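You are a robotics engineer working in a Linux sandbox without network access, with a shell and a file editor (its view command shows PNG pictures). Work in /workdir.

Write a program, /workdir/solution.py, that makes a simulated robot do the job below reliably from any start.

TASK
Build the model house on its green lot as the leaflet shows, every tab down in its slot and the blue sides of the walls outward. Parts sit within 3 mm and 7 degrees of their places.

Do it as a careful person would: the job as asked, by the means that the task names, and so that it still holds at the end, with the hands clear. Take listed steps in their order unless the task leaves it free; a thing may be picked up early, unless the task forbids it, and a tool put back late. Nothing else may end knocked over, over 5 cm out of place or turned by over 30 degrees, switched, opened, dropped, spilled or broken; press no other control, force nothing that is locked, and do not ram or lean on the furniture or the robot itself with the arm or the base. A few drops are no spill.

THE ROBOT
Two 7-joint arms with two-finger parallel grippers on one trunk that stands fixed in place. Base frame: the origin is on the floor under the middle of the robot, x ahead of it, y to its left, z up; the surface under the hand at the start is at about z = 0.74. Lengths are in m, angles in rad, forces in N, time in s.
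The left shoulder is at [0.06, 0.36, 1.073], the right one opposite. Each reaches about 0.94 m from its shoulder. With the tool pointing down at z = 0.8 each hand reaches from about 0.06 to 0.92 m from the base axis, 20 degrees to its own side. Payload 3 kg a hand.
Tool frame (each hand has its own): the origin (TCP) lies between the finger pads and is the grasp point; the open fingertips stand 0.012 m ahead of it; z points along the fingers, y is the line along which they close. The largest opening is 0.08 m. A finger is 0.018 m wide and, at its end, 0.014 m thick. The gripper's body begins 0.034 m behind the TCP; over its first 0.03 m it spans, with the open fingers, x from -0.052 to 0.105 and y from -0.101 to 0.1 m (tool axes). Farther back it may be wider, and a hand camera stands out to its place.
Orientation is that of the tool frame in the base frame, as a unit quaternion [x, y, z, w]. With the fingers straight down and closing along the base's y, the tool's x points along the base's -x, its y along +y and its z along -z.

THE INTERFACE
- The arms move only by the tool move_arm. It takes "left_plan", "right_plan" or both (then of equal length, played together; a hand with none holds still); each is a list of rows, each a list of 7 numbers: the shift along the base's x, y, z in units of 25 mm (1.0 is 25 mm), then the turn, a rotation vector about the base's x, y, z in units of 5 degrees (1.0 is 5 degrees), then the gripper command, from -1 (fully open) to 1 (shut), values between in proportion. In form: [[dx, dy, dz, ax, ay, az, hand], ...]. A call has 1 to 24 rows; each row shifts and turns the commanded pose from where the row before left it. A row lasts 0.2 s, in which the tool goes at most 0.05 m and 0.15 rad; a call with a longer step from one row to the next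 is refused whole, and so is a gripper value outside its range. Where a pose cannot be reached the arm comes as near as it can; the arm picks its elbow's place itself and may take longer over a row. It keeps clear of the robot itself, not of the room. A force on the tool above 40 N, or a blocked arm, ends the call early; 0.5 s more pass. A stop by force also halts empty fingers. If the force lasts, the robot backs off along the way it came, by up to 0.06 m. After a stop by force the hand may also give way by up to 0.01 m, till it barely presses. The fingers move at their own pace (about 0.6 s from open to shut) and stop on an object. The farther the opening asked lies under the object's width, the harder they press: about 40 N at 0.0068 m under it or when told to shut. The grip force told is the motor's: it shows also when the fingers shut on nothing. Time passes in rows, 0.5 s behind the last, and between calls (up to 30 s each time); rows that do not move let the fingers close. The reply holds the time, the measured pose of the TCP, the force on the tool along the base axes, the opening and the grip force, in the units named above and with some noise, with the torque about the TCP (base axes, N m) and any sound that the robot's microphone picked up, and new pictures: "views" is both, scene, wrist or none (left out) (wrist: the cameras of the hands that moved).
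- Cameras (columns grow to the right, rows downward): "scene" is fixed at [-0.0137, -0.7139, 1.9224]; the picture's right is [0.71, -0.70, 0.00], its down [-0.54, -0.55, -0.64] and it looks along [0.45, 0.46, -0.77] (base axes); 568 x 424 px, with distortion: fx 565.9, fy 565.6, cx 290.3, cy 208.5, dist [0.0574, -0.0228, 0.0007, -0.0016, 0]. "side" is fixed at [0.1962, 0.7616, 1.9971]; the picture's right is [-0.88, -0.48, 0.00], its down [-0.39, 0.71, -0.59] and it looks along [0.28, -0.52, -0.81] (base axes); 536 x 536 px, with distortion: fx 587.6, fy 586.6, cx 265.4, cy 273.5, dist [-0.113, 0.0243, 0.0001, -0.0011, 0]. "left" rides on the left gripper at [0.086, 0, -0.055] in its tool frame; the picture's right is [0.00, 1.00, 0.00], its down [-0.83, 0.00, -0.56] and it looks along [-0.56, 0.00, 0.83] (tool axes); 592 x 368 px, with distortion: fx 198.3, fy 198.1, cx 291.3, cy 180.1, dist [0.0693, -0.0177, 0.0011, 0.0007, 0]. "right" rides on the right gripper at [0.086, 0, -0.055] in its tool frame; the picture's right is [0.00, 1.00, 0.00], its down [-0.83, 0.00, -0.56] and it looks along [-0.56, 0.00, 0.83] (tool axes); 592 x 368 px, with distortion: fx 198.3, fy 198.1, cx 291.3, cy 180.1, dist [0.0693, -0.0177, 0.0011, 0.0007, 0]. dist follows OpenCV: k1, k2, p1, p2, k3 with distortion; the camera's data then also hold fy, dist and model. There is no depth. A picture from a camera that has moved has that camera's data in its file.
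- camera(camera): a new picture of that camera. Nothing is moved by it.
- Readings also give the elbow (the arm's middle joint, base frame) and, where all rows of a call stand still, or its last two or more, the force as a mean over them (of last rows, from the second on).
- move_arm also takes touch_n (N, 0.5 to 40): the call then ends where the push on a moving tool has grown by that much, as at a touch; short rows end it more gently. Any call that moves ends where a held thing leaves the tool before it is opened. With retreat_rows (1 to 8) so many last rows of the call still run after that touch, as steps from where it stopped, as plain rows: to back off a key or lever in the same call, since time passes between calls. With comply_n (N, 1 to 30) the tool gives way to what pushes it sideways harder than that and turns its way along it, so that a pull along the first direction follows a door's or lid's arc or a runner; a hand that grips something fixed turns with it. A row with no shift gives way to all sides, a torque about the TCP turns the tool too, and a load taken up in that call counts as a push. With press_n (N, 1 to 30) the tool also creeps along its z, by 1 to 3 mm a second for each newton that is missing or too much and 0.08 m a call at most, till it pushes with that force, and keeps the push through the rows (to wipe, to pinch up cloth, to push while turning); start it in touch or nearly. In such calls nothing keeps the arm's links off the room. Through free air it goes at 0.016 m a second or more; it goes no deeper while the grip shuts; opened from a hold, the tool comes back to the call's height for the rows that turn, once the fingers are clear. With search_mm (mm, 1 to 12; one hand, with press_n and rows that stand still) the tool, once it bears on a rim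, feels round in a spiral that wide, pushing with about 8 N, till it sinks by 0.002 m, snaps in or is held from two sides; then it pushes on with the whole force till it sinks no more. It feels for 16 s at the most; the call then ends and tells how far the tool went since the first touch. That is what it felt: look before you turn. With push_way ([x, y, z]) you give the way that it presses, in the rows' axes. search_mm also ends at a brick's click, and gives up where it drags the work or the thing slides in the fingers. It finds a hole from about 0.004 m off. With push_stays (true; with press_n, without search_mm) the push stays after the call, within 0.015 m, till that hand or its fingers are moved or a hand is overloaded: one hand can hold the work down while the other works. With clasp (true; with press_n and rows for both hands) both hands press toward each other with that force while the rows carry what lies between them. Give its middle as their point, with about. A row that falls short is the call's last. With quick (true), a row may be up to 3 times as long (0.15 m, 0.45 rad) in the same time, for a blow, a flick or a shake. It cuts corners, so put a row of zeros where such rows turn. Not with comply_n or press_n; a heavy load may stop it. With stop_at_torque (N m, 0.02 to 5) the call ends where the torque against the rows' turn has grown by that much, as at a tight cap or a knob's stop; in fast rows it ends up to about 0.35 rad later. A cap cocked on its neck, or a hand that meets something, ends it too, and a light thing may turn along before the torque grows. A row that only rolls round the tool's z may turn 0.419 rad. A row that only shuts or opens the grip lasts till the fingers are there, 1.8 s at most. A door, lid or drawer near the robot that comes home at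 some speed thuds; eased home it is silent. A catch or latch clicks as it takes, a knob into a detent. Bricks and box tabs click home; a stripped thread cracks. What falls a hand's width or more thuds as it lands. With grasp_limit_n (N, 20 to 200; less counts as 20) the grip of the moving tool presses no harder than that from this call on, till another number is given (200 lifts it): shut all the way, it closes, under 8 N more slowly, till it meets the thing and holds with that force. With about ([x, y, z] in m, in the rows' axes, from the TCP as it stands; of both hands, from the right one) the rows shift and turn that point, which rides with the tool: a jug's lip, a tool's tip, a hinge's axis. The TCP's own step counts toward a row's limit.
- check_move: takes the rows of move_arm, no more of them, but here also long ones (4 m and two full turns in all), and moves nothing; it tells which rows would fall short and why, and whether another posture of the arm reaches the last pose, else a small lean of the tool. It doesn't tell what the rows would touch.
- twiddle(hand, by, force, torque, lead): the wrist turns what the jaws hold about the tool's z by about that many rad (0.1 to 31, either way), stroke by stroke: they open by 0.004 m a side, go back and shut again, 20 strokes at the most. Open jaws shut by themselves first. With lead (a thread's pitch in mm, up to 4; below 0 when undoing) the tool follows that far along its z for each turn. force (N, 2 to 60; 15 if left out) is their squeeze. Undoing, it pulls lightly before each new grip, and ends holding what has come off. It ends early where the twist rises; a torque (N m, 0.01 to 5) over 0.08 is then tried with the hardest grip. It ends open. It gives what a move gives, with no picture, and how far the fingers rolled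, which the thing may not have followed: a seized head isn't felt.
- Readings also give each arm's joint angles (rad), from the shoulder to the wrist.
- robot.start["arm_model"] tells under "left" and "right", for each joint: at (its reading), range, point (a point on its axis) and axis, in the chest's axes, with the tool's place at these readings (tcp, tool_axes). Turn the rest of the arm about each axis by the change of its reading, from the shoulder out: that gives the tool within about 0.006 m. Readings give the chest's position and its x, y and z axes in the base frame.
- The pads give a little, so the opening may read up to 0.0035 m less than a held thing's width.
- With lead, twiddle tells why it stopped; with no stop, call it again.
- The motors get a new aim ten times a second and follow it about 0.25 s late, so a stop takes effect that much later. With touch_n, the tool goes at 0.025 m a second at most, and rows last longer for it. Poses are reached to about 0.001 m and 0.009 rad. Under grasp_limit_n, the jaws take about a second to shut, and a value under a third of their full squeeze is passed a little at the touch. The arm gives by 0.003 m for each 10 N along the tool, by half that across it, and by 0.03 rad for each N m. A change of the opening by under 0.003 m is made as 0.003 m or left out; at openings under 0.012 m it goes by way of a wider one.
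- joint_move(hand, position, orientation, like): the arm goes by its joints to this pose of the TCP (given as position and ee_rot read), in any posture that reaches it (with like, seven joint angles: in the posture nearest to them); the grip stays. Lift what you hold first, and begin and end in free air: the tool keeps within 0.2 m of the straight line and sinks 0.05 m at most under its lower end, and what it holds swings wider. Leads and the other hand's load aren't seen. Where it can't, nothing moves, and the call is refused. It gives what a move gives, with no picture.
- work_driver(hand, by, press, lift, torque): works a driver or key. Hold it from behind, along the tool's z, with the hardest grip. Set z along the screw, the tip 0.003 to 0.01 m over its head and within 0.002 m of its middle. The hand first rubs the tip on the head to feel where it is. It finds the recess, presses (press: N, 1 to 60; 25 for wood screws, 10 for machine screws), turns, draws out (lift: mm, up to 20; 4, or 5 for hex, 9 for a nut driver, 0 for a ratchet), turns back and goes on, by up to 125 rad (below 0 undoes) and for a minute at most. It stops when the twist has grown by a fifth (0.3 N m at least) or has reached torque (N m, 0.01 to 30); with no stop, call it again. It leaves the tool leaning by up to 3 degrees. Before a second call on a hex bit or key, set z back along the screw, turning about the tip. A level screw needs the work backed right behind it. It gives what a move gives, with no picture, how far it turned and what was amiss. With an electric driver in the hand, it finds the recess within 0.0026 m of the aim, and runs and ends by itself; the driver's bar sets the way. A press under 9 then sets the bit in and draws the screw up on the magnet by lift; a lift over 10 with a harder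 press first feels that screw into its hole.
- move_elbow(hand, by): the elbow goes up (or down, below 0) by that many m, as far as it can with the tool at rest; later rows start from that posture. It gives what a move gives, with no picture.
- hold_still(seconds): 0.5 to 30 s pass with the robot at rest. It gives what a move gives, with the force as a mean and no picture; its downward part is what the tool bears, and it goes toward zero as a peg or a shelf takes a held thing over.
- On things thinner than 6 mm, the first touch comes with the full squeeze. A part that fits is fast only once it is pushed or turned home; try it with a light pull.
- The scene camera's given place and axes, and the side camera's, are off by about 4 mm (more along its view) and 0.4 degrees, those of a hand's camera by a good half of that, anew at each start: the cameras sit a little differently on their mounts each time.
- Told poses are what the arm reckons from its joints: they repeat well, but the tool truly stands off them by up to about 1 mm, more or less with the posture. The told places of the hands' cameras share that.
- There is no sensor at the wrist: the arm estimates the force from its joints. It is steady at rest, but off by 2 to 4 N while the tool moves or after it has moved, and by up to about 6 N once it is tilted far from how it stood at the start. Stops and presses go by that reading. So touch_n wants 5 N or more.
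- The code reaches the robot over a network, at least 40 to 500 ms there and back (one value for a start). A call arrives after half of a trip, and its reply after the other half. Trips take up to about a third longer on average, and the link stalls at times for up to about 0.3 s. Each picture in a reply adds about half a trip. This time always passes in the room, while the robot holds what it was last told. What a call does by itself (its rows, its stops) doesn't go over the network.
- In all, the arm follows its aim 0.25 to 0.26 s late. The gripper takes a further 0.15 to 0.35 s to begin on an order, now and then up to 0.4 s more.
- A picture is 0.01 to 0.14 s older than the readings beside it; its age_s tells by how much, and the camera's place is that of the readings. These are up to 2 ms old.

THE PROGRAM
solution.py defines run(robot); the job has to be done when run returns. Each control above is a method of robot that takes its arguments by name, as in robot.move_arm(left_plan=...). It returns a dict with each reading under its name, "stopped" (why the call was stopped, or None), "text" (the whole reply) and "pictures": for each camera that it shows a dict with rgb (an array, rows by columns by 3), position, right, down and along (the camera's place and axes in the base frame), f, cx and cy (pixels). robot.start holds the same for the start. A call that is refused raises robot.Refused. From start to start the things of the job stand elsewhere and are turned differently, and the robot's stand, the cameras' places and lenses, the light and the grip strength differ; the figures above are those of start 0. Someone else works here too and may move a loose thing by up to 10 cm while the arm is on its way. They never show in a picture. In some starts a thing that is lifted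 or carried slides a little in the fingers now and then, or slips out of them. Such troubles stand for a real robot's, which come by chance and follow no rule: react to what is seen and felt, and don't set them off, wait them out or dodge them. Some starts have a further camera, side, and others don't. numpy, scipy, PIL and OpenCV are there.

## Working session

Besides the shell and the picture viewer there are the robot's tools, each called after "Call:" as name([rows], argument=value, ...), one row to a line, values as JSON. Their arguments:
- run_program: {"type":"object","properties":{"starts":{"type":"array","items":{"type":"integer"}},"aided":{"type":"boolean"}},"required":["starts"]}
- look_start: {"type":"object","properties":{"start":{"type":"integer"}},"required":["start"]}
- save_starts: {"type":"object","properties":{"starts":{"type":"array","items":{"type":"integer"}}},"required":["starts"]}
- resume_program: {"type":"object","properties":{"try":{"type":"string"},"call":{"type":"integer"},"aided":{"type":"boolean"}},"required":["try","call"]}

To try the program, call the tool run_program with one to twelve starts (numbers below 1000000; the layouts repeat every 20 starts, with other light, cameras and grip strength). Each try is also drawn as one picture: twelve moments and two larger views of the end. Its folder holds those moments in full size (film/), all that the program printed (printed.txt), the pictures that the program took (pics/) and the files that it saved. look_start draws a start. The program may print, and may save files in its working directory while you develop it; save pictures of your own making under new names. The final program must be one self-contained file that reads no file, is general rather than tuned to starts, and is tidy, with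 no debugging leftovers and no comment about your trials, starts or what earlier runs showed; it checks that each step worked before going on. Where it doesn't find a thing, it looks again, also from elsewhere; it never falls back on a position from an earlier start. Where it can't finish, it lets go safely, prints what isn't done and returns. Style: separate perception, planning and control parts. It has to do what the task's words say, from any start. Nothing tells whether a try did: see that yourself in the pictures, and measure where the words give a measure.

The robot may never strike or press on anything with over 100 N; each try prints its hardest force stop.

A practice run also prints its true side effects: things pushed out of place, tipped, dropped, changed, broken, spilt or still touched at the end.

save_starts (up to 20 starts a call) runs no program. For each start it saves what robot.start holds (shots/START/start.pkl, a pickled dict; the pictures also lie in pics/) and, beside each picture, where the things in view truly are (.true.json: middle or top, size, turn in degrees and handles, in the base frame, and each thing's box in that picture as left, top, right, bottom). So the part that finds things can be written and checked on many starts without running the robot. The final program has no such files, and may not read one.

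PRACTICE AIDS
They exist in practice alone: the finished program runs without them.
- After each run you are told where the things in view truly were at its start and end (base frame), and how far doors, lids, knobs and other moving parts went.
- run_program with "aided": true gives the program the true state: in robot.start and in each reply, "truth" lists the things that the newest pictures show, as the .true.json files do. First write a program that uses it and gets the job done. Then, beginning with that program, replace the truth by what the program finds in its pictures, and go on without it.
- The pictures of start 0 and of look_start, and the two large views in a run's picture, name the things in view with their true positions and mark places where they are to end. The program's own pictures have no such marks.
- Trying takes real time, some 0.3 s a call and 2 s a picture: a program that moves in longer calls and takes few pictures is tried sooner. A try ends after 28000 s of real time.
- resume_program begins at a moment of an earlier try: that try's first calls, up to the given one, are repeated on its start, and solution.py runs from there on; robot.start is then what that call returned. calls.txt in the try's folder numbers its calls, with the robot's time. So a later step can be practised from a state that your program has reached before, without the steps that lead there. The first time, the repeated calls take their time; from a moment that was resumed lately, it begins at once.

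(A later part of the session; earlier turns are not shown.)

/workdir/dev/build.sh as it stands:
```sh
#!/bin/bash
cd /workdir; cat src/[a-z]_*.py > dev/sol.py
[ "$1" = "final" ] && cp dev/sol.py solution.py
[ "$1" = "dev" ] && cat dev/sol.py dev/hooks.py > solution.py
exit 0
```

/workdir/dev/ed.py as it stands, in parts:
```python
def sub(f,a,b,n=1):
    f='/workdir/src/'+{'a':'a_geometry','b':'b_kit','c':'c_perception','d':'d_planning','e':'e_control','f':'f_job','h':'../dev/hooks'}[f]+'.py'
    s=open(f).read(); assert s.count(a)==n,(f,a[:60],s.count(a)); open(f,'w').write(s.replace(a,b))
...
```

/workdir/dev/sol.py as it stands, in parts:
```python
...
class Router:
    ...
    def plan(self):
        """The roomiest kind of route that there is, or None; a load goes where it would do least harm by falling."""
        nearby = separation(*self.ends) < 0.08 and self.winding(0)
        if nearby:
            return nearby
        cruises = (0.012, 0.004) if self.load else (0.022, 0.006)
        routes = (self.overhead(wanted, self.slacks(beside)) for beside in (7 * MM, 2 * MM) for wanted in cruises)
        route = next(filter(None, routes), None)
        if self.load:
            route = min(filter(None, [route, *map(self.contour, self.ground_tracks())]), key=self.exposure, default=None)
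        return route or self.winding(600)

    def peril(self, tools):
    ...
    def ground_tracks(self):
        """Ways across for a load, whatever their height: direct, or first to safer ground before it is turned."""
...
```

```bash
cd /workdir; sed -n 1,290p src/f_job.py
```

```text
# =============================================================================================
# The job
# =============================================================================================

SURVEY_SPOTS = [(0.36, 0.17), (0.6, 0.17), (0.6, 0.46), (0.36, 0.46)]
OVERSHOOT = 3 * MM
PECKS = [shift(2.2 * MM * spin[:3, 0]) for spin in ANY_TURN[::4]]
ATTEMPTS = 24
TRIES_PER_HOLD = 3


class Scout:
    """Gets the hands about, and keeps the world up to date with what their cameras see."""

    def __init__(self, rig, world):
        self.rig, self.world = rig, world

    def try_travel(self, hand, goal, opening=None, close=False):
        """Take a hand to a pose, if there is a clear way; `close` lets it come right up to the other hand."""
        things, other, table = self.world.known(hand.part), self.rig.other(hand).shape, self.world.table
        scene = Obstacles(things + other, table) if close else Obstacles(things, table, other)
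        load = hand.part and Thing(hand.part.kind, inverse(hand.grasp))
        route = Router(hand.arm, load, scene, hand.tool, goal, (hand.width, opening or hand.width)).plan()
        if not route:
            return False
        if opening and abs(opening - hand.opening) > 2 * MM:
            hand.follow(route[0], TRAVEL)
            hand.set_opening(opening)
            route = route[1:]
        hand.follow(sum(route, []), CARRY if load else TRAVEL)
        hand.raise_elbow()
        return True

    def travel(self, hand, goal, opening=None, close=False):
        if not self.try_travel(hand, goal, opening, close):
            hand.arm.balk(goal)
            raise Setback('the %s hand has no clear way' % hand.name)

    def park(self, hand):
        """Take an empty hand out of the way. Returns whether it is there."""
        if hand.is_at(hand.arm.parking, 0.03, 5 * DEG):
            return True
        if hand.part or not self.try_travel(hand, hand.arm.parking, close=True):
            return False
        hand.unwind()
        return True

    def go_alone(self, hand, goal, opening=None):
        """Take a hand to a pose, with the other one out of the way if it can be."""
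        parked = self.park(self.rig.other(hand))
        if not self.try_travel(hand, goal, opening, close=not parked):
            self.park(hand)
            self.park(self.rig.other(hand))
            self.travel(hand, goal, opening, close=True)

    def picture(self, hand):
        return self.rig.picture(hand, self.world)

    def look_at(self, points, distance, earlier, subject, hands=None):
        """A view of these points, from another side than the earlier views."""
        world, plans = self.world, []
        avoid = [unit(points.mean(0) - view.camera[:3, 3]) for view in earlier]
        for hand in hands or [hand for hand in self.rig.hands if not hand.part]:
            other = self.rig.other(hand)
            scene = Obstacles(world.known(), world.table, other.shape if other.part else other.arm.parked)
            plans.append(plan_view(hand.arm, hand.tool, points, distance, scene, Obstacles(world.known(subject)), avoid,
                                   34 if subject.kind is CHERRY else 50))
        plan = cheapest(plans, 2)
        if not plan:
            raise Setback('no camera can get a view')
        hand = self.rig.hand_of(plan.arm)
        self.go_alone(hand, plan.tool, WIDEST)
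        return self.picture(hand)

    def look_round(self, thing, distance, hands=None, count=3):
        """Views of a thing from different sides."""
        views = []
        for _ in range(count):
            views.append(self.look_at(landmarks(thing.kind, thing.pose), distance, views, thing, hands))
        self.world.review(views)
        return views

    def post_observer(self, worker, points, stops, avoid):
        """Bring the other hand to where it looks at these points across the worker's pads, clear of its next stops."""
        world, hand = self.world, self.rig.other(worker)
        working = worker.shape + [piece for stop in stops for piece in worker.arm.shape(stop, worker.width + 0.01)]
        plan = plan_view(hand.arm, hand.tool, points, 0.24, Obstacles(world.known(), world.table, working),
                         Obstacles(world.known(worker.part) + worker.shape), avoid, 30, 0.014, worker.tool[:3, 1])
        return [hand] if plan and self.try_travel(hand, plan.tool, WIDEST) else []

    def sweep_table(self, pitch, yaw):
        views = []
        for hand in self.rig.hands:
            if hand.part or hand.tool[2, 3] < self.world.table.height + 0.24 and not self.park(hand):
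                raise Setback('the %s hand is not free to search' % hand.name)
            hand.set_opening(WIDEST)
        for x, y in SURVEY_SPOTS:
            self.rig.move_both([camera_tool((x, y * hand.arm.side, 1.1), yaw * hand.arm.side * DEG, pitch * DEG)
                                for hand in self.rig.hands])
            views += [self.picture(hand) for hand in self.rig.hands]
        return views

    def survey(self):
        """Find everything, and calibrate both cameras on the lot."""
        world, views = self.world, self.sweep_table(28, 0)
        world.table.find_edges(views)
        world.stand.pose = find_stand(views, world.table)
        self.find_all([world.lot], views)
        world.calibrate(views)
        self.find_all([world.rack, world.strip], views)
        world.fill_rack()
        self.find_all(sorted((part for part in world.parts if part.kind not in RACK_ORDER),
                             key=lambda part: -part.kind.skin.area), views)
        world.calibrate(views + [view for hand in self.rig.hands for view in self.look_round(world.lot, 0.22, [hand])])

    def find_all(self, things, views):
        spots = [self.world.find(thing, views)[1] for thing in things]
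        for thing, spot in zip(things, spots):
            if thing.pose is None and not (spot is not None and self.examine(thing, spot, 0.24, 0.15)):
                self.hunt(thing, views)

    def examine(self, thing, spot, distance, radius):
        """Look at a spot from several sides till the thing is found there. Returns the views, or None."""
        views = []
        for count in (2, 3, 5):
            points = spot + 0.03 * sphere_points(20) if thing.pose is None else landmarks(thing.kind, thing.pose)
            while len(views) < count:
                views.append(self.look_at(points, distance, views, thing))
            self.world.review(views, thing)
            sure, likeliest = self.world.find(thing, views, (spot, radius))
            if sure and (np.linalg.norm(likeliest - spot) < 0.04 and distance < 0.25 or count > 2):
                return views
            if likeliest is not None and (sure or count > 2):
                spot, distance = likeliest, 0.2
                if not sure:
                    self.world.forget(thing)
        return None

    def hunt(self, thing, views=None):
        """Search the whole table for a thing, and look closer at the likeliest place."""
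        for pitch, yaw in ((28, 0), (42, 35), (15, -35)):
            self.world.forget(thing)
            if not views:
                views = self.sweep_table(pitch, yaw)
                self.world.review(views)
            likeliest = self.world.find(thing, views)[1]
            if likeliest is not None and (views := self.examine(thing, likeliest, 0.24, 0.15)):
                return views
            views = None
        self.world.forget(thing)
        raise Impasse('the %s is not to be found' % thing.kind.name)

    def locate(self, thing, distance=0.2, radius=0.15):
        """Make sure where a thing is. Returns the views that show it."""
        return thing.pose is not None and self.examine(thing, thing.middle, distance, radius) or self.hunt(thing)


class Builder:
    """Works through the leaflet, looking before each move and checking after it."""

    def __init__(self, robot):
        self.rig, self.world = Rig(robot), World()
        self.scout, self.arms = Scout(self.rig, self.world), [hand.arm for hand in self.rig.hands]
        self.steps = dict(zip(self.world.parts, LEAFLET_STEPS))
        self.failed_grasps = {part: [] for part in self.steps}
        self.failed_sights = {part: [] for part in self.steps}
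        self.placed, self.flawed, self.remedies_used = [], set(), {}

    def build(self):
        self.persist(self.scout.survey)
        for part in self.steps:
            if part.kind is ROOF:
                self.mend()
            self.persist(self.install, part)
            self.placed.append(part)
        self.mend()

    def mend(self):
        """Look the house over, and see again to every part that does not sit right and can still be got at."""
        self.flawed.clear()
        for part in self.persist(self.inspect):
            if self.persist(lambda: self.check(part, self.scout.look_round(part, 0.2))):
                continue
            if any(burden in self.placed for burden in burdens(self.world, part)):
                self.flawed.add(part)
            else:
                self.placed.remove(part)
                self.persist(self.install, part)
                self.placed.append(part)

    def persist(self, action, *arguments):
        """Try an action again and again, putting things straight after each setback."""
        setback = None
        for _ in range(ATTEMPTS):
            try:
                if setback:
                    self.recover(setback)
                return action(*arguments)
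            except Setback as latest:
                setback = latest
                print('setback:', setback)
        raise Impasse(setback)

    def recover(self, setback):
        """Open fingers that hold nothing, look for what was dropped or lost, and give up a hopeless hold."""
        for hand in self.rig.hands:
            hand.setbacks += 1
            if not hand.part and hand.opening == 0:
                hand.let_go(min(hand.width + 12 * MM, WIDEST))
        if isinstance(setback, Dropped):
            self.seek_fallen(setback.part)
        for hand in self.rig.hands:
            if hand.part and hand.setbacks >= 2 * TRIES_PER_HOLD:
                self.abandon(hand)
        if isinstance(setback, Lost) and not self.scout.examine(setback.thing, setback.thing.middle, 0.25, 0.15):
            self.free_hands()
            self.scout.hunt(setback.thing)

    def seek_fallen(self, part):
        part.pose = Relief(self.world.known(part), self.world.table).rest(part.kind, part.pose[None])[0]
        self.scout.locate(part, 0.3, 0.3)

    def abandon(self, hand):
        """Set the held part down by feel alone, on free ground if the hand gets there."""
        part = hand.part
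        self.scout.park(self.rig.other(hand))
        for tool in over_free_ground(self.world, hand.arm, part):
            if self.scout.try_travel(hand, tool):
                break
        hand.set_down(self.world.table.height)
        self.seek_fallen(part)

    def free_hands(self):
        for hand in self.rig.hands:
            if hand.part:
                self.put_down(hand.part)

    def seat(self, part):
        return self.world.lot.pose @ self.steps[part][1]

    def destination(self, part):
        return seat_on_lot(self.world, part, self.steps[part])

    def transfer(self, part, destination, squeeze=0):
        return Transfer(self.world, self.arms, part, destination, self.failed_grasps[part], squeeze)

    def is_seated(self, part, slack=1.0):
        off = misfit(part, self.seat(part))
        return off.aside < 1.8 * MM * slack and off.rise < 1.4 * MM * slack and off.turned < 3.5 * DEG * slack

    def is_started(self, part, rise=6.5 * MM):
        off = misfit(part, self.seat(part))
        return off.aside < (4.5 if off.rise < 2.5 * MM else 2.8) * MM and off.rise < rise and off.turned < 12 * DEG

    def inspect(self):
        """The placed parts that a look round the house does not show seated."""
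        views, doubtful = self.scout.look_round(self.world.lot, 0.25), []
        for part in self.placed:
            fit = self.world.fit_in_slot(part, nearest_twin(part.kind, self.seat(part), part.pose), views)
            if fit.covered > 500 and not (fit.good and self.is_seated(part, 1.3)):
                doubtful.append(part)
            part.pose = nearest_twin(part.kind, self.seat(part), part.pose)
        return doubtful

    def install(self, part):
        """Bring one part to its seat, from whatever state it is in."""
        if not self.rig.holder(part):
            self.free_hands()
            views = self.scout.locate(part)
            if misfit(part, self.seat(part)).worst < 12 * MM and self.check(part, views):
                return
            self.fetch(part)
        is_futile = self.rig.holder(part).setbacks >= TRIES_PER_HOLD
        place = not is_futile and self.arrange(part, self.destination(part))
        if not place:
            self.failed_grasps[part] += [self.rig.holder(part).grasp] if is_futile else []
            self.put_down(part, staging_ground(self.transfer(part, self.destination(part))))
            raise Setback('the %s has to be taken anew' % part.kind.name)
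        watchers = self.insert(self.rig.holder(part), place)
        if not self.check(part, [self.scout.picture(hand) for hand in watchers]):
            raise Setback('the %s is not seen to be seated' % part.kind.name)

    def check(self, part, views):
        """Whether the part is seated; one that has only started into its slot is pressed home first."""
        for force in (12, 24, None):
            believed = part.pose
            if not self.world.fit_in_slot(part, nearest_twin(part.kind, self.seat(part), believed), views).good:
                part.pose = believed
```

```bash
cd /workdir; sed -n 290,544p src/f_job.py
```

```text
                part.pose = believed
                return False
            if self.is_seated(part, 1.0 if force else 1.5):
                part.pose = nearest_twin(part.kind, self.seat(part), part.pose)
                return True
            if force and self.is_started(part) and self.press(part, force):
                views = self.scout.look_round(part, 0.2, count=2)
        return False

    def press(self, part, force):
        """Push a part down with the fingertips. Returns whether there was room to do so."""
        plan = plan_press(self.world, self.arms, part)
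        if plan:
            hand, rise = self.rig.hand_of(plan.arm), max(misfit(part, self.seat(part)).rise, 0)
            above, near, beyond = [shift(0, 0, height) @ plan.tool for height in (0.02, 4 * MM, -rise - 9 * MM)]
            self.scout.go_alone(hand, above, 1 * MM)
            hand.feel((near, GUARDED), (beyond, CREEP), touch=force)
            hand.follow([[above]], CAREFUL)
            part.pose = nearest_twin(part.kind, self.seat(part), part.pose)
        return bool(plan)

    def fetch(self, part):
        """Pick a part up, after clearing away whatever lies on it or bars the way to it."""
        for burden in burdens(self.world, part):
            if burden not in self.placed and self.clear_away(burden):
                self.scout.locate(part)
        if not self.take(part):
            self.dislodge(part)
        if not self.rig.holder(part):
            raise Setback('there was no room to take the ' + part.kind.name)

    def dislodge(self, part):
        """Apply one remedy to a part that is hemmed in: the mildest that can be used, and has not been too often."""
        remedies = [lambda: self.take(part, LEEWAY), lambda: self.shove(part), lambda: self.set_aside(part),
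                    lambda: self.clear_neighbour(part), lambda: self.take(part, 2 * LEEWAY),
                    lambda: self.shove(part, -np.inf)]
        uses = self.remedies_used.setdefault(part, np.zeros(len(remedies)))
        for k in np.argsort(uses + 0.55 * np.arange(len(remedies))):
            uses[k] += 1
            if remedies[k]():
                return

    def take(self, part, squeeze=0):
        """Pick a part up so that it can get to its seat, if need be by way of the table. Returns whether it can."""
        transfer = self.transfer(part, self.destination(part), squeeze)
        pick = transfer.pick()
        if not pick and (staging := staging_ground(transfer)):
            pick = self.transfer(part, staging, squeeze).pick()
        if pick:
            self.pick_up(part, pick)
        return bool(pick)

    def shove(self, part, gain=0.2):
        """Push a part upright in its slot, or to where it is easier to take. Returns whether there is a way."""
        transfer = self.transfer(part, None)
        plan = transfer.righting() if self.world.is_slotted(part) else transfer.shove(gain)
        if not plan:
            return False
        hand = self.rig.hand_of(plan.arm)
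        self.scout.go_alone(hand, backed(plan.tool, BACK_OFF), 1 * MM)
        if not self.world.confirm(part, self.scout.picture(hand)):
            raise Setback('the %s is not seen where it was' % part.kind.name)
        if not hand.feel((backed(plan.tool, 5 * MM), GUARDED), (plan.tool, CREEP)):
            hand.feel((shift(plan.stroke) @ plan.tool, GUARDED))
            part.pose = plan.outcome
        hand.follow([[backed(hand.tool, BACK_OFF)]], CAREFUL)
        return True

    def set_aside(self, part):
        """Move a part onto free ground. Returns whether there is a way to do so."""
        ground = free_ground(self.world, part, 60)
        pick = self.transfer(part, ground).pick() or self.transfer(part, ground, LEEWAY).pick()
        if pick:
            self.pick_up(part, pick)
            self.put_down(part)
        return bool(pick)

    def clear_away(self, part):
        """Get a loose part out of the way. Returns whether that could be done."""
        self.scout.locate(part)
        return (self.set_aside(part) or self.shove(part, -np.inf)) and bool(self.scout.locate(part))

    def clear_neighbour(self, part):
        """Get the nearest loose part out of this one's way. Returns whether that could be done."""
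        gaps = {other: gap(part.kind.body, part.pose, other.kind.body, other.pose, 0.12)
                for other in self.world.known(part, *self.placed) if other in self.world.parts}
        nearest = min(gaps, key=gaps.get, default=None)
        return nearest is not None and gaps[nearest] < 0.12 and self.clear_away(nearest)

    def pick_up(self, part, pick):
        hand = self.rig.hand_of(pick.arm)
        self.scout.go_alone(hand, backed(part.pose @ pick.grasp, BACK_OFF), pick.opening)
        if not self.world.confirm(part, self.scout.picture(hand)):
            self.failed_grasps[part].append(pick.grasp)
            raise Setback('the %s is not seen where it was' % part.kind.name)
        self.close_in(hand, part, pick)
        taken_at = hand.tool
        if hand.feel((shift(0, 0, 14 * MM) @ taken_at, GUARDED), touch=2 * TOUCH):
            hand.feel((taken_at, CREEP))
            hand.let_go(pick.opening)
            self.failed_grasps[part].append(pick.grasp)
            raise Setback('the %s does not come free' % part.kind.name)

    def close_in(self, hand, part, plan):
        tool = part.pose @ plan.grasp
        self.failed_grasps[part].append(plan.grasp)
        touched = hand.feel((backed(tool, 0.03), CAREFUL), (backed(tool, 6 * MM), GUARDED)) or hand.feel((tool, CREEP))
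        if touched and distance_between(hand.tool, tool) > 2.5 * MM:
            hand.follow([[backed(tool, BACK_OFF)]], CAREFUL)
            raise Setback('the fingers met something on their way to the ' + part.kind.name)
        deeper = hand.skim() if is_skimming(self.world.table, part, tool) else 0
        hand.take(part, backed(plan.grasp, -deeper), plan.width)
        self.failed_grasps[part].pop()

    def arrange(self, part, destination):
        """How the held part gets to a destination, after the handovers that it needs; None if it cannot."""
        transfer = self.transfer(part, destination)
        for relays in ((False, True), (False,), ()):
            hand = self.rig.holder(part)
            hold = hand.arm, hand.grasp, hand.part_width
            place = transfer.place(*hold)
            passing = not place and cheapest((transfer.handover(*hold, relay) for relay in relays), 1)
            if not passing:
                return place
            self.hand_over(hand, passing)

    def hand_over(self, giver, passing):
        taker, part = self.rig.other(giver), giver.part
        self.scout.go_alone(giver, passing.giver_tool)
        self.scout.travel(taker, backed(part.pose @ passing.grasp, BACK_OFF), passing.opening, close=True)
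        expected = part.pose
        self.world.fit_in_hand(part, giver.tool, [self.scout.picture(hand) for hand in (taker, giver)])
        giver.grasp = inverse(part.pose) @ giver.tool
        moved = difference(part.pose @ passing.grasp, expected @ passing.grasp)
        if np.linalg.norm(moved[:3]) > 5 * MM or np.linalg.norm(moved[3:]) > 6 * DEG:
            raise Setback('the %s has shifted in the fingers' % part.kind.name)
        self.close_in(taker, part, passing)
        giver.let_go(passing.release)
        self.scout.park(giver)

    def put_down(self, part, destination=None):
        """Lay the held part on the table, if it can be at the given destination."""
        place = (destination and self.arrange(part, destination)
                 or self.arrange(part, free_ground(self.world, part, 400)))
        if not place:
            raise Setback('there is nowhere to put the %s down' % part.kind.name)
        hand = self.rig.holder(part)
        tool = place.seat @ hand.grasp
        self.scout.go_alone(hand, shift(0, 0, 25 * MM) @ tool)
        hand.feel((shift(0, 0, 8 * MM) @ tool, GUARDED), (shift(0, 0, -0.5 * MM) @ tool, CREEP))
        hand.let_go(place.opening)

    def insert(self, hand, place):
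        """Put the held part into its slot and let go. Returns the hands whose cameras see it."""
        part, failed_sights = hand.part, self.failed_sights[hand.part]
        approach = Approach(self.world, part, place.seat, self.destination(part))
        self.scout.go_alone(hand, approach.hover @ hand.grasp)
        seated = approach.at(0) @ hand.grasp
        points = np.vstack([landmarks(part.kind, at)[::2] for at in (part.pose, approach.at(0))])
        watchers = [hand, *self.scout.post_observer(hand, points, [seated, backed(seated, BACK_OFF)], failed_sights)]
        for attempt in range(3):
            if not self.line_up(watchers, approach, place):
                break
            self.lower(hand, approach, searching=attempt > 0)
            felt_home, seen = approach.offset[2] < 1.5 * MM, self.sight(watchers)[0].credible
            rise = 6.3 * MM if felt_home or approach.leaning else 4.8 * MM
            if (seen or felt_home and attempt > 0) and self.is_started(part, rise):
                hand.let_go(place.opening)
                return watchers
            hand.feel((shift(0, 0, approach.height - approach.offset[2]) @ hand.tool, GUARDED), touch=3 * TOUCH)
        failed_sights.append(unit(points.mean(0) - (watchers[-1].tool @ CAMERA_ON_TOOL)[:3, 3]))
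        raise Setback('the %s does not go in as it is held' % part.kind.name)

    def line_up(self, watchers, approach, place):
        """Bring the held part over its slot as the cameras see them both. Returns whether they make it out."""
        hand, part = watchers[0], approach.part
        for _ in range(3):
            fit, lot_seen = self.sight(watchers)
            if not fit.good and not fit.plausible:
                return False
            if not lot_seen:
                raise Lost(self.world.lot)
            hover = approach.at(approach.height, 1) @ hand.grasp
            if not hand.is_at(hover, 15 * MM, 10 * DEG) or not self.transfer(part, self.destination(part)).placing(
                    hand.arm, place.index, hand.grasp, hand.part_width, LEEWAY):
                raise Setback('the %s or the lot has shifted' % part.kind.name)
            if hand.is_at(hover, 4 * MM, 2 * DEG):
                break
            hand.feel((hover, GUARDED))
        return True

    def lower(self, hand, approach, searching):
        """Gently down to the slot and, if the part goes in, firmly home; it may feel round for a slot it has missed."""
        kind = approach.part.kind

        def tool(rise, aside=0):
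            return approach.at(rise, aside) @ hand.grasp

        def has_missed():
            return approach.offset[2] > TAB_DEPTH - 1.5 * MM

        stops = [tool(approach.height, 1), tool(kind.entry + 6 * MM, 1), tool(kind.entry + 6 * MM)]
        poised, home = tool(kind.entry + 2 * MM), tool(-0.5 * MM if approach.leaning else -OVERSHOOT)
        if (hand.feel(*[(stop, GUARDED) for stop in stops], (poised, CREEP))
                and approach.offset[2] > kind.entry + 3 * MM):
            return
        hand.feel((home, CREEP), touch=2 * TOUCH)
        if searching and has_missed() and not kind.is_round:
            hand.grope(-approach.seat[:3, 2], 10, 3 * MM)
        for beside in PECKS if searching and kind.is_round else ():
            if has_missed():
                hand.feel((shift(0, 0, 2 * MM) @ hand.tool, CREEP))
                hand.feel((beside @ poised, CREEP), (beside @ home, CREEP), touch=1.5 * TOUCH)
        if approach.offset[2] > 1.2 * MM and not has_missed() and not approach.leaning:
            hand.feel((shift(0, 0, -approach.offset[2] - OVERSHOOT) @ hand.tool, CREEP), touch=3.5 * TOUCH)
        hand.ease()

    def sight(self, watchers):
        """Measure how the part is held and where the lot is. Returns the part's fit, and whether the lot is seen."""
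        hand, part, world, lot = watchers[0], watchers[0].part, self.world, self.world.lot
        views = [self.scout.picture(watcher) for watcher in watchers]
        world.review(views, part)
        fit, believed = world.fit_in_hand(part, hand.tool, views), part.pose
        joint_fit, lot_fit = world.fit_with_lot(part, held_freedom(part.kind, hand.tool), views)
        if not lot_fit.good and world.find(lot, views, (lot.middle, 0.15), margin=1.5)[0]:
            part.pose = believed
            joint_fit, lot_fit = world.fit_with_lot(part, held_freedom(part.kind, hand.tool), views)
        if not (fit.good and joint_fit.good):
            part.pose = believed
        hand.grasp = inverse(part.pose) @ hand.tool
        return fit, lot_fit.good or lot_fit.plausible

    def withdraw(self):
        """Lay down whatever is still held, and take both hands away."""
        self.free_hands()
        hands = sorted(self.rig.hands, key=lambda hand: -hand.tool[2, 3])
        if not all([self.scout.park(hand) for hand in hands]) and not all([self.scout.park(hand) for hand in hands]):
            raise Setback('the hands have no clear way back')

    def release(self):
        """The last resort: lower what is held straight down onto whatever is there, and let go."""
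        for hand in self.rig.hands:
            if hand.part:
                hand.set_down(self.world.table.height)


def run(robot):
    builder = Builder(robot)
    for stage in (builder.build, lambda: builder.persist(builder.withdraw), builder.release):
        try:
            stage()
        except (Impasse, Setback) as reason:
            print('stopped:', reason)
    missing = [part.kind.name for part in builder.steps if part not in builder.placed or part in builder.flawed]
    print('not done: ' + ', '.join(missing) if missing else 'the house is built')
```

```bash
cd /workdir/dev; cat ed.py; cat > /tmp/p.py <<'EOF'
from ed import *
sub('d', """        if self.load:
            route = min(filter(None, [route, *map(self.contour, self.ground_tracks())]), key=self.exposure, default=None)
""", """        if self.load:
            routes = [route, *map(self.contour, self.ground_tracks())]
            route = min(filter(None, routes), key=self.exposure, default=None)
""")
EOF
PYTHONPATH=. python /tmp/p.py; cd ..; awk 'length>120 {print FILENAME": "FNR}' src/*; dev/build.sh dev; python -m pyflakes dev/sol.py 2>&1 | head; cat dev/hooks.py
```

```text
def sub(f,a,b,n=1):
    f='/workdir/src/'+{'a':'a_geometry','b':'b_kit','c':'c_perception','d':'d_planning','e':'e_control','f':'f_job','h':'../dev/hooks'}[f]+'.py'
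    s=open(f).read(); assert s.count(a)==n,(f,a[:60],s.count(a)); open(f,'w').write(s.replace(a,b))
def span(f,a,z,b):
    """replace from the start of a up to (not including) z"""
    f='/workdir/src/'+{'a':'a_geometry','b':'b_kit','c':'c_perception','d':'d_planning','e':'e_control','f':'f_job','h':'../dev/hooks'}[f]+'.py'
    s=open(f).read(); assert s.count(a)==1,(f,a,s.count(a)); i=s.index(a); j=s.index(z,i+1) if z else len(s); open(f,'w').write(s[:i]+b+s[j:])
python3.13: No module named pyflakes


# ---- development hooks ----
import os as _os, time as _time, pickle as _pickle, traceback as _tb, functools as _ft
np.set_printoptions(precision=1, suppress=True, linewidth=200)
_S = SimpleNamespace(log=None, depth=0, n=0, t=0.0, builder=None, truth=None, rec=None, npic=0)
def _log(*a):
    if _S.log: print('%4d %5.0f %4.0f %s%s' % (_S.n, _S.t, _time.process_time(), ' ' * _S.depth, ' '.join(map(str, a))), file=_S.log, flush=True)
def _mm(v): return np.round(np.asarray(v) * 1e3, 1)
def _six(d): return '%s %s' % (_mm(d[:3]), np.round(d[3:] / DEG, 1))
def _name(a):
    if isinstance(a, Thing): return a.kind.name
    if isinstance(a, Hand): return a.name
    if isinstance(a, float): return '%.3f' % a
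    if isinstance(a, Exception): return repr(a)
    return ''
def _wrap(owner, name, after=None, before=None):
    f = getattr(owner, name) if not isinstance(owner, dict) else owner[name]
    @_ft.wraps(f)
    def g(*a, **k):
        pre = before(*a, **k) if before else None
        if not after: _log(name, *filter(None, map(_name, a)))
        _S.depth += 1
        try: r = f(*a, **k)
        finally: _S.depth -= 1
        if after:
            m = after(r, pre, *a, **k)
            if m: _log(name, m)
        return r
    if isinstance(owner, dict): owner[name] = g
    else: setattr(owner, name, g)
_TN = {'hall wall': 'notched hall wall', 'gable': 'gable wall', 'lot': 'model lot'}
def _err(th):
    if not _S.truth or th.pose is None: return ''
    key = th.kind.name.split()[0]
    c = [t for t in _S.truth if key in t['name']]
    if not c: return ''
    t = min(c, key=lambda t: np.linalg.norm(th.middle - t['centre']))
    return 'ERR%s' % _mm(th.middle - t['centre'])
def _fit(f): return 'c%.1f e%.2f n%.0f %s' % (f.colour, f.edges, f.covered, 'ok' if f.good else 'BAD')
def _off(part):
    b = _S.builder
    if part not in b.steps or b.world.lot.pose is None: return ''
    s = nearest_twin(part.kind, b.seat(part), part.pose); d = difference(inverse(s) @ part.pose, np.eye(4))
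    return 'seat ' + _six(d) if np.linalg.norm(d[:3]) < .1 else ''
def _tilt(T): return 'tilt%.0f' % (np.arccos(np.clip(-T[2, 2], -1, 1)) / DEG)
for _n in ('install', 'recover', 'press', 'set_aside', 'abandon', 'clear_away', 'clear_neighbour', 'dislodge', 'take', 'shove', 'pick_up', 'hand_over', 'put_down', 'insert', 'withdraw', 'mend', 'lower'):
    if hasattr(Builder, _n): _wrap(Builder, _n)
for _n in ('survey', 'hunt', 'locate', 'sweep_table'): _wrap(Scout, _n)
_wrap(globals(), 'search', lambda r, p, kind, views, *a, **k: '%s v%d %s' % (kind.name, len(views), r and '%s at %s z%s %s' % (_fit(r[1]), _mm(r[0].middle).round(), np.round(r[0].pose[:3, 2] * 100), _err(r[0]))))
_wrap(World, 'absent', lambda r, p, *a: r and str([t.kind.name for t in r]))
_wrap(World, 'calibrate', lambda r, p, w, views: ' | '.join(_six(difference(h.eye.mount, np.eye(4))) for h in _S.builder.rig.hands) + ' table %.1f %s' % (w.table.height * 1e3, _err(w.lot)))
_J = []
_wrap(globals(), 'judge', lambda r, p, *a: _J.__setitem__(slice(None), [r]))
_wrap(World, 'confirm', lambda r, p, w, part, *a: '%s %s %s %s' % (r, _fit(_J[0]), _six(difference(part.pose, p)), _err(part)), lambda w, part, *a: part.pose)
_wrap(World, 'fit_in_hand', lambda r, p, w, part, tool, *a, **k: '%s in tool %s %s' % (_fit(r), _six(difference(inverse(tool) @ part.pose, inverse(tool) @ p)), _err(part)), lambda w, part, *a, **k: part.pose)
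_wrap(World, 'fit_with_lot', lambda r, p, w, part, f, views: 'part %s lot %s dlot %s %s slack %s' % (_fit(r[0]), _fit(r[1]), _six(difference(w.lot.pose, p)), _off(part), [_six(difference(v.slack, np.eye(4))) for v in views[1:]]), lambda w, *a: w.lot.pose)
_wrap(Transfer, 'pick', lambda r, p, t: r and '%s %s g%s o%.0f' % (r.arm.name, _tilt(t.part.pose @ r.grasp), _mm(r.grasp[:3, 3]), r.opening * 1e3) or 'NONE')
_wrap(Transfer, 'place', lambda r, p, t, arm, g, w: r and '%s %s k%d c%.1f' % (arm.name, _tilt(r.seat @ g), r.index, r.cost) or 'NONE')
def _force(h): return np.array(h.rig.reading[h.name + '_force'])
_wrap(Hand, 'feel', lambda r, p, h, *st, **k: '%s %s left %s F%s w%.1f' % (h.name, 'TOUCH' if r else '-', _six(difference(h.tool, st[-1][0])), _force(h), h.width * 1e3))
_wrap(Hand, 'grope', lambda r, p, h, *a: '%s F%s %s' % (_six(difference(h.tool, p)), _force(h), h.rig.reading['stopped']), lambda h, *a: h.tool)
_wrap(Hand, 'skim', lambda r, p, h: '%.1f' % (r * 1e3))
_wrap(World, 'check_ends', lambda r, p, w, part, v: part.pose is not p and 'FLIPPED', lambda w, part, v: part.pose)
_wrap(Hand, 'take', lambda r, p, h, *a: 'w%.1f F%s' % (h.width * 1e3, _force(h)))
def _noroute(r, p, R):
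    if r: return
    _S.noroute = getattr(_S, 'noroute', 0) + 1
    if _S.noroute < 4 and 'null' not in _S.log.name:
        _pickle.dump((R.arm.name, *R.ends, *R.openings, R.load and (R.load.kind.name, R.load.pose), [(t.kind.name, t.pose) for t in R.scene.things], R.scene.berths, R.scene.floor), open(_S.log.name + '.route%d' % _S.noroute, 'wb'))
    return R.arm.name + ' NONE'
_wrap(Router, 'plan', _noroute)
_wrap(Router, 'winding', lambda r, p, R, tries: tries and '%s %s' % (R.arm.name, r and len(sum(r, []))))
_wrap(Transfer, 'shove', lambda r, p, t, g: r and '%s %s tips %.0f' % (r.arm.name, _mm(r.stroke), r.tool[2, 3] * 1e3 - 12) or 'NONE')
_wrap(Scout, 'post_observer', lambda r, p, s, w, pts, *a: r and 'd(tool) %s' % _mm((pts.mean(0) - (r[0].tool @ CAMERA_ON_TOOL)[:3, 3]) @ w.tool[:3, :3]).round() or 'NONE')
_wrap(Hand, 'raise_elbow', lambda r, p, h: p > .07 and '%s %.2f->%.2f' % (h.name, p, h.slouch), lambda h: h.slouch)
_wrap(Hand, 'unwind', lambda r, p, h: p[0] != _S.n and '%s %.2f->%.2f %s' % (h.name, p[1], h.slouch, h.read('joint angles')), lambda h: (_S.n, h.slouch))
_wrap(Builder, 'inspect', lambda r, p, b: str([t.kind.name for t in r]))
_wrap(Table, 'find_edges', lambda r, p, t, v: '%s %s' % (_mm(t.low), _mm(t.high)))
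_wrap(Builder, '__init__', lambda r, p, b, *a: setattr(_S, 'builder', b))
class _Robot:
    def __init__(s, robot):
        s.robot, s.start, s.Refused = robot, robot.start, robot.Refused
        s.keep('start', {}, robot.start)
    def keep(s, name, k, r):
        if r.get('truth'):
            _S.truth = r['truth']
        if _S.rec:
            q = dict(r); q.pop('text', None) if r.get('truth') else None
            q['pictures'] = {n: dict(p, rgb=cv2.imencode('.png', p['rgb'], [cv2.IMWRITE_PNG_COMPRESSION, 1])[1]) for n, p in (r.get('pictures') or {}).items() if name != 'start'}
            _pickle.dump((name, k, q), _S.rec); _S.rec.flush()
    def __getattr__(s, name):
        def call(**k):
            r = getattr(s.robot, name)(**k); _S.n += 1; _S.t = r.get('t', _S.t)
            s.keep(name, k, r)
            if r.get('stopped') and 'as much as was asked' not in r['stopped']: _log('STOPPED', r['stopped'][:150])
            for line in r.get('text', '').split('\n'):
                if 'sound' in line.lower() or 'heard' in line.lower(): _log('SOUND', line[:100])
            return r
        return call
_run, _print = run, print
def _say(*a, **k):
    if 'file' not in k: _log('SAY', *a)
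    _print(*a, **k)
print = _say
def run(robot, replay=None):
    _S.log = replay or open('log.txt', 'w'); _S.rec = None if replay else open('rec.pkl', 'wb')
    try: _run(_Robot(robot))
    except Exception: _log(_tb.format_exc()); _print(_tb.format_exc()[-600:])
    _print('calls', _S.n, 'sim', round(_S.t), 'cpu', round(_time.process_time()))
def _risk(R, route):
    P = np.array([R.ends[0], *sum(route[0], []), *sum(route[1], [])]); s = np.array([separation(a, b) for a, b in zip(P, P[1:])])
    h = (P[:, :3, :3] @ R.load.middle + P[:, :3, 3])[:, 2] - R.scene.floor
    return 'len %.2f risk %.3f peak %.2f hmean %.0f hmax %.0f' % (s.sum(), s @ R.peril(P[1:]), R.peril(P).max(), 1e3 * (s @ h[1:]) / s.sum(), 1e3 * h.max())
def _low(r, t0, R):
    if not R.load or not r or separation(*R.ends) < 0.08: return
    dt = _time.process_time() - t0
    old = 'FAKE' in _os.environ and next(filter(None, (R.overhead(w, R.slacks(b)) for b in (7 * MM, 2 * MM) for w in (0.012, 0.004))), None)
    return 'route %s %.1fs NEW %s OLD %s' % (R.load.kind.name.split()[0], dt, _risk(R, r), old and _risk(R, old))
_wrap(Router, 'plan', _low, lambda R: _time.process_time())
```

Call:
run_program(starts=[224,228])

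```text
start 224: the program ran to its end; ended at 1282 s after 511 calls; force stops 0; side effects: none; picture: runs/033_start224/film.png
truly, at the start (base frame, m): model lot middle [0.622, 0.037, 0.751], turned -176.0 degrees; notched hall wall middle [0.547, 0.268, 0.778], turned 8.0 degrees; cross wall middle [0.542, 0.301, 0.778], turned 8.0 degrees; cross wall middle [0.538, 0.335, 0.778], turned 8.0 degrees; window wall middle [0.533, 0.369, 0.779], turned 8.0 degrees; door wall middle [0.528, 0.402, 0.779], turned 8.0 degrees; gable wall middle [0.523, 0.436, 0.793], turned 8.0 degrees; gable wall middle [0.518, 0.47, 0.793], turned 8.0 degrees; picket fence middle [0.514, 0.503, 0.764], turned 8.0 degrees; model chimney middle [0.574, -0.145, 0.804], turned -89.0 degrees; model porch middle [0.757, -0.114, 0.766], turned 163.0 degrees; model cypress middle [0.617, -0.508, 0.753], turned 136.0 degrees; model cypress middle [0.479, -0.253, 0.753], turned 75.0 degrees; model cherry tree middle [0.396, -0.487, 0.774], turned 61.0 degrees; model yard sign middle [0.402, -0.372, 0.768], turned 39.0 degrees; model roof middle [0.778, -0.3, 0.764], turned 76.0 degrees
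truly, at the end (base frame, m): model lot middle [0.622, 0.037, 0.751], turned -176.0 degrees; notched hall wall middle [0.635, 0.008, 0.783], turned 4.0 degrees; cross wall middle [0.666, 0.01, 0.783], turned -86.0 degrees; cross wall middle [0.603, 0.006, 0.783], turned -86.0 degrees; window wall middle [0.638, -0.044, 0.785], turned 4.0 degrees; door wall middle [0.631, 0.06, 0.785], turned -176.0 degrees; gable wall middle [0.721, 0.014, 0.798], turned 94.0 degrees; gable wall middle [0.547, 0.002, 0.798], turned -86.0 degrees; picket fence middle [0.586, 0.125, 0.769], turned 4.0 degrees; model chimney middle [0.534, 0.001, 0.809], turned -176.0 degrees; model porch middle [0.665, 0.078, 0.78], turned -176.0 degrees; model cypress middle [0.755, -0.024, 0.801], turned 105.0 degrees; model cypress middle [0.751, 0.024, 0.801], turned -49.0 degrees; model cherry tree middle [0.499, 0.089, 0.787], turned -174.0 degrees; model yard sign middle [0.728, 0.117, 0.781], turned -176.0 degrees; model roof middle [0.634, 0.008, 0.836], turned -176.0 degrees
setback: the fence is not seen to be seated
the house is built
calls 511 sim 1282 cpu 154

start 228: the program ran to its end; ended at 1266 s after 549 calls; force stops 0; side effects: none; picture: runs/033_start228/film.png
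truly, at the start (base frame, m): model lot middle [0.692, -0.043, 0.751], turned -93.0 degrees; notched hall wall middle [0.691, 0.176, 0.778], turned 8.0 degrees; cross wall middle [0.686, 0.21, 0.778], turned 8.0 degrees; cross wall middle [0.681, 0.243, 0.778], turned 8.0 degrees; window wall middle [0.676, 0.277, 0.779], turned 8.0 degrees; door wall middle [0.671, 0.311, 0.779], turned 8.0 degrees; gable wall middle [0.666, 0.344, 0.793], turned 8.0 degrees; gable wall middle [0.661, 0.378, 0.793], turned 8.0 degrees; picket fence middle [0.656, 0.411, 0.764], turned 8.0 degrees; model chimney middle [0.686, -0.243, 0.804], turned -90.0 degrees; model porch middle [0.558, -0.27, 0.766], turned -105.0 degrees; model cypress middle [0.911, -0.27, 0.754], turned 106.0 degrees; model cypress middle [0.541, -0.096, 0.753], turned -128.0 degrees; model cherry tree middle [0.539, -0.506, 0.774], turned 174.0 degrees; model yard sign middle [0.528, -0.364, 0.768], turned 83.0 degrees; model roof middle [0.818, -0.344, 0.764], turned -85.0 degrees
truly, at the end (base frame, m): model lot middle [0.692, -0.043, 0.751], turned -93.0 degrees; notched hall wall middle [0.722, -0.034, 0.783], turned -93.0 degrees; cross wall middle [0.724, -0.002, 0.783], turned 177.0 degrees; cross wall middle [0.721, -0.066, 0.783], turned 177.0 degrees; window wall middle [0.774, -0.036, 0.785], turned 88.0 degrees; door wall middle [0.67, -0.032, 0.785], turned -93.0 degrees; gable wall middle [0.727, 0.053, 0.798], turned 177.0 degrees; gable wall middle [0.719, -0.121, 0.798], turned -3.0 degrees; picket fence middle [0.6, -0.069, 0.769], turned -93.0 degrees; model chimney middle [0.717, -0.135, 0.809], turned -93.0 degrees; model porch middle [0.656, 0.004, 0.78], turned -93.0 degrees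; model cypress middle [0.768, 0.082, 0.801], turned -11.0 degrees; model cypress middle [0.72, 0.084, 0.801], turned -7.0 degrees; model cherry tree middle [0.627, -0.16, 0.787], turned -118.0 degrees; model yard sign middle [0.625, 0.071, 0.781], turned -93.0 degrees; model roof middle [0.723, -0.034, 0.836], turned -93.0 degrees
setback: the window wall or the lot has shifted
the house is built
calls 549 sim 1266 cpu 152
```

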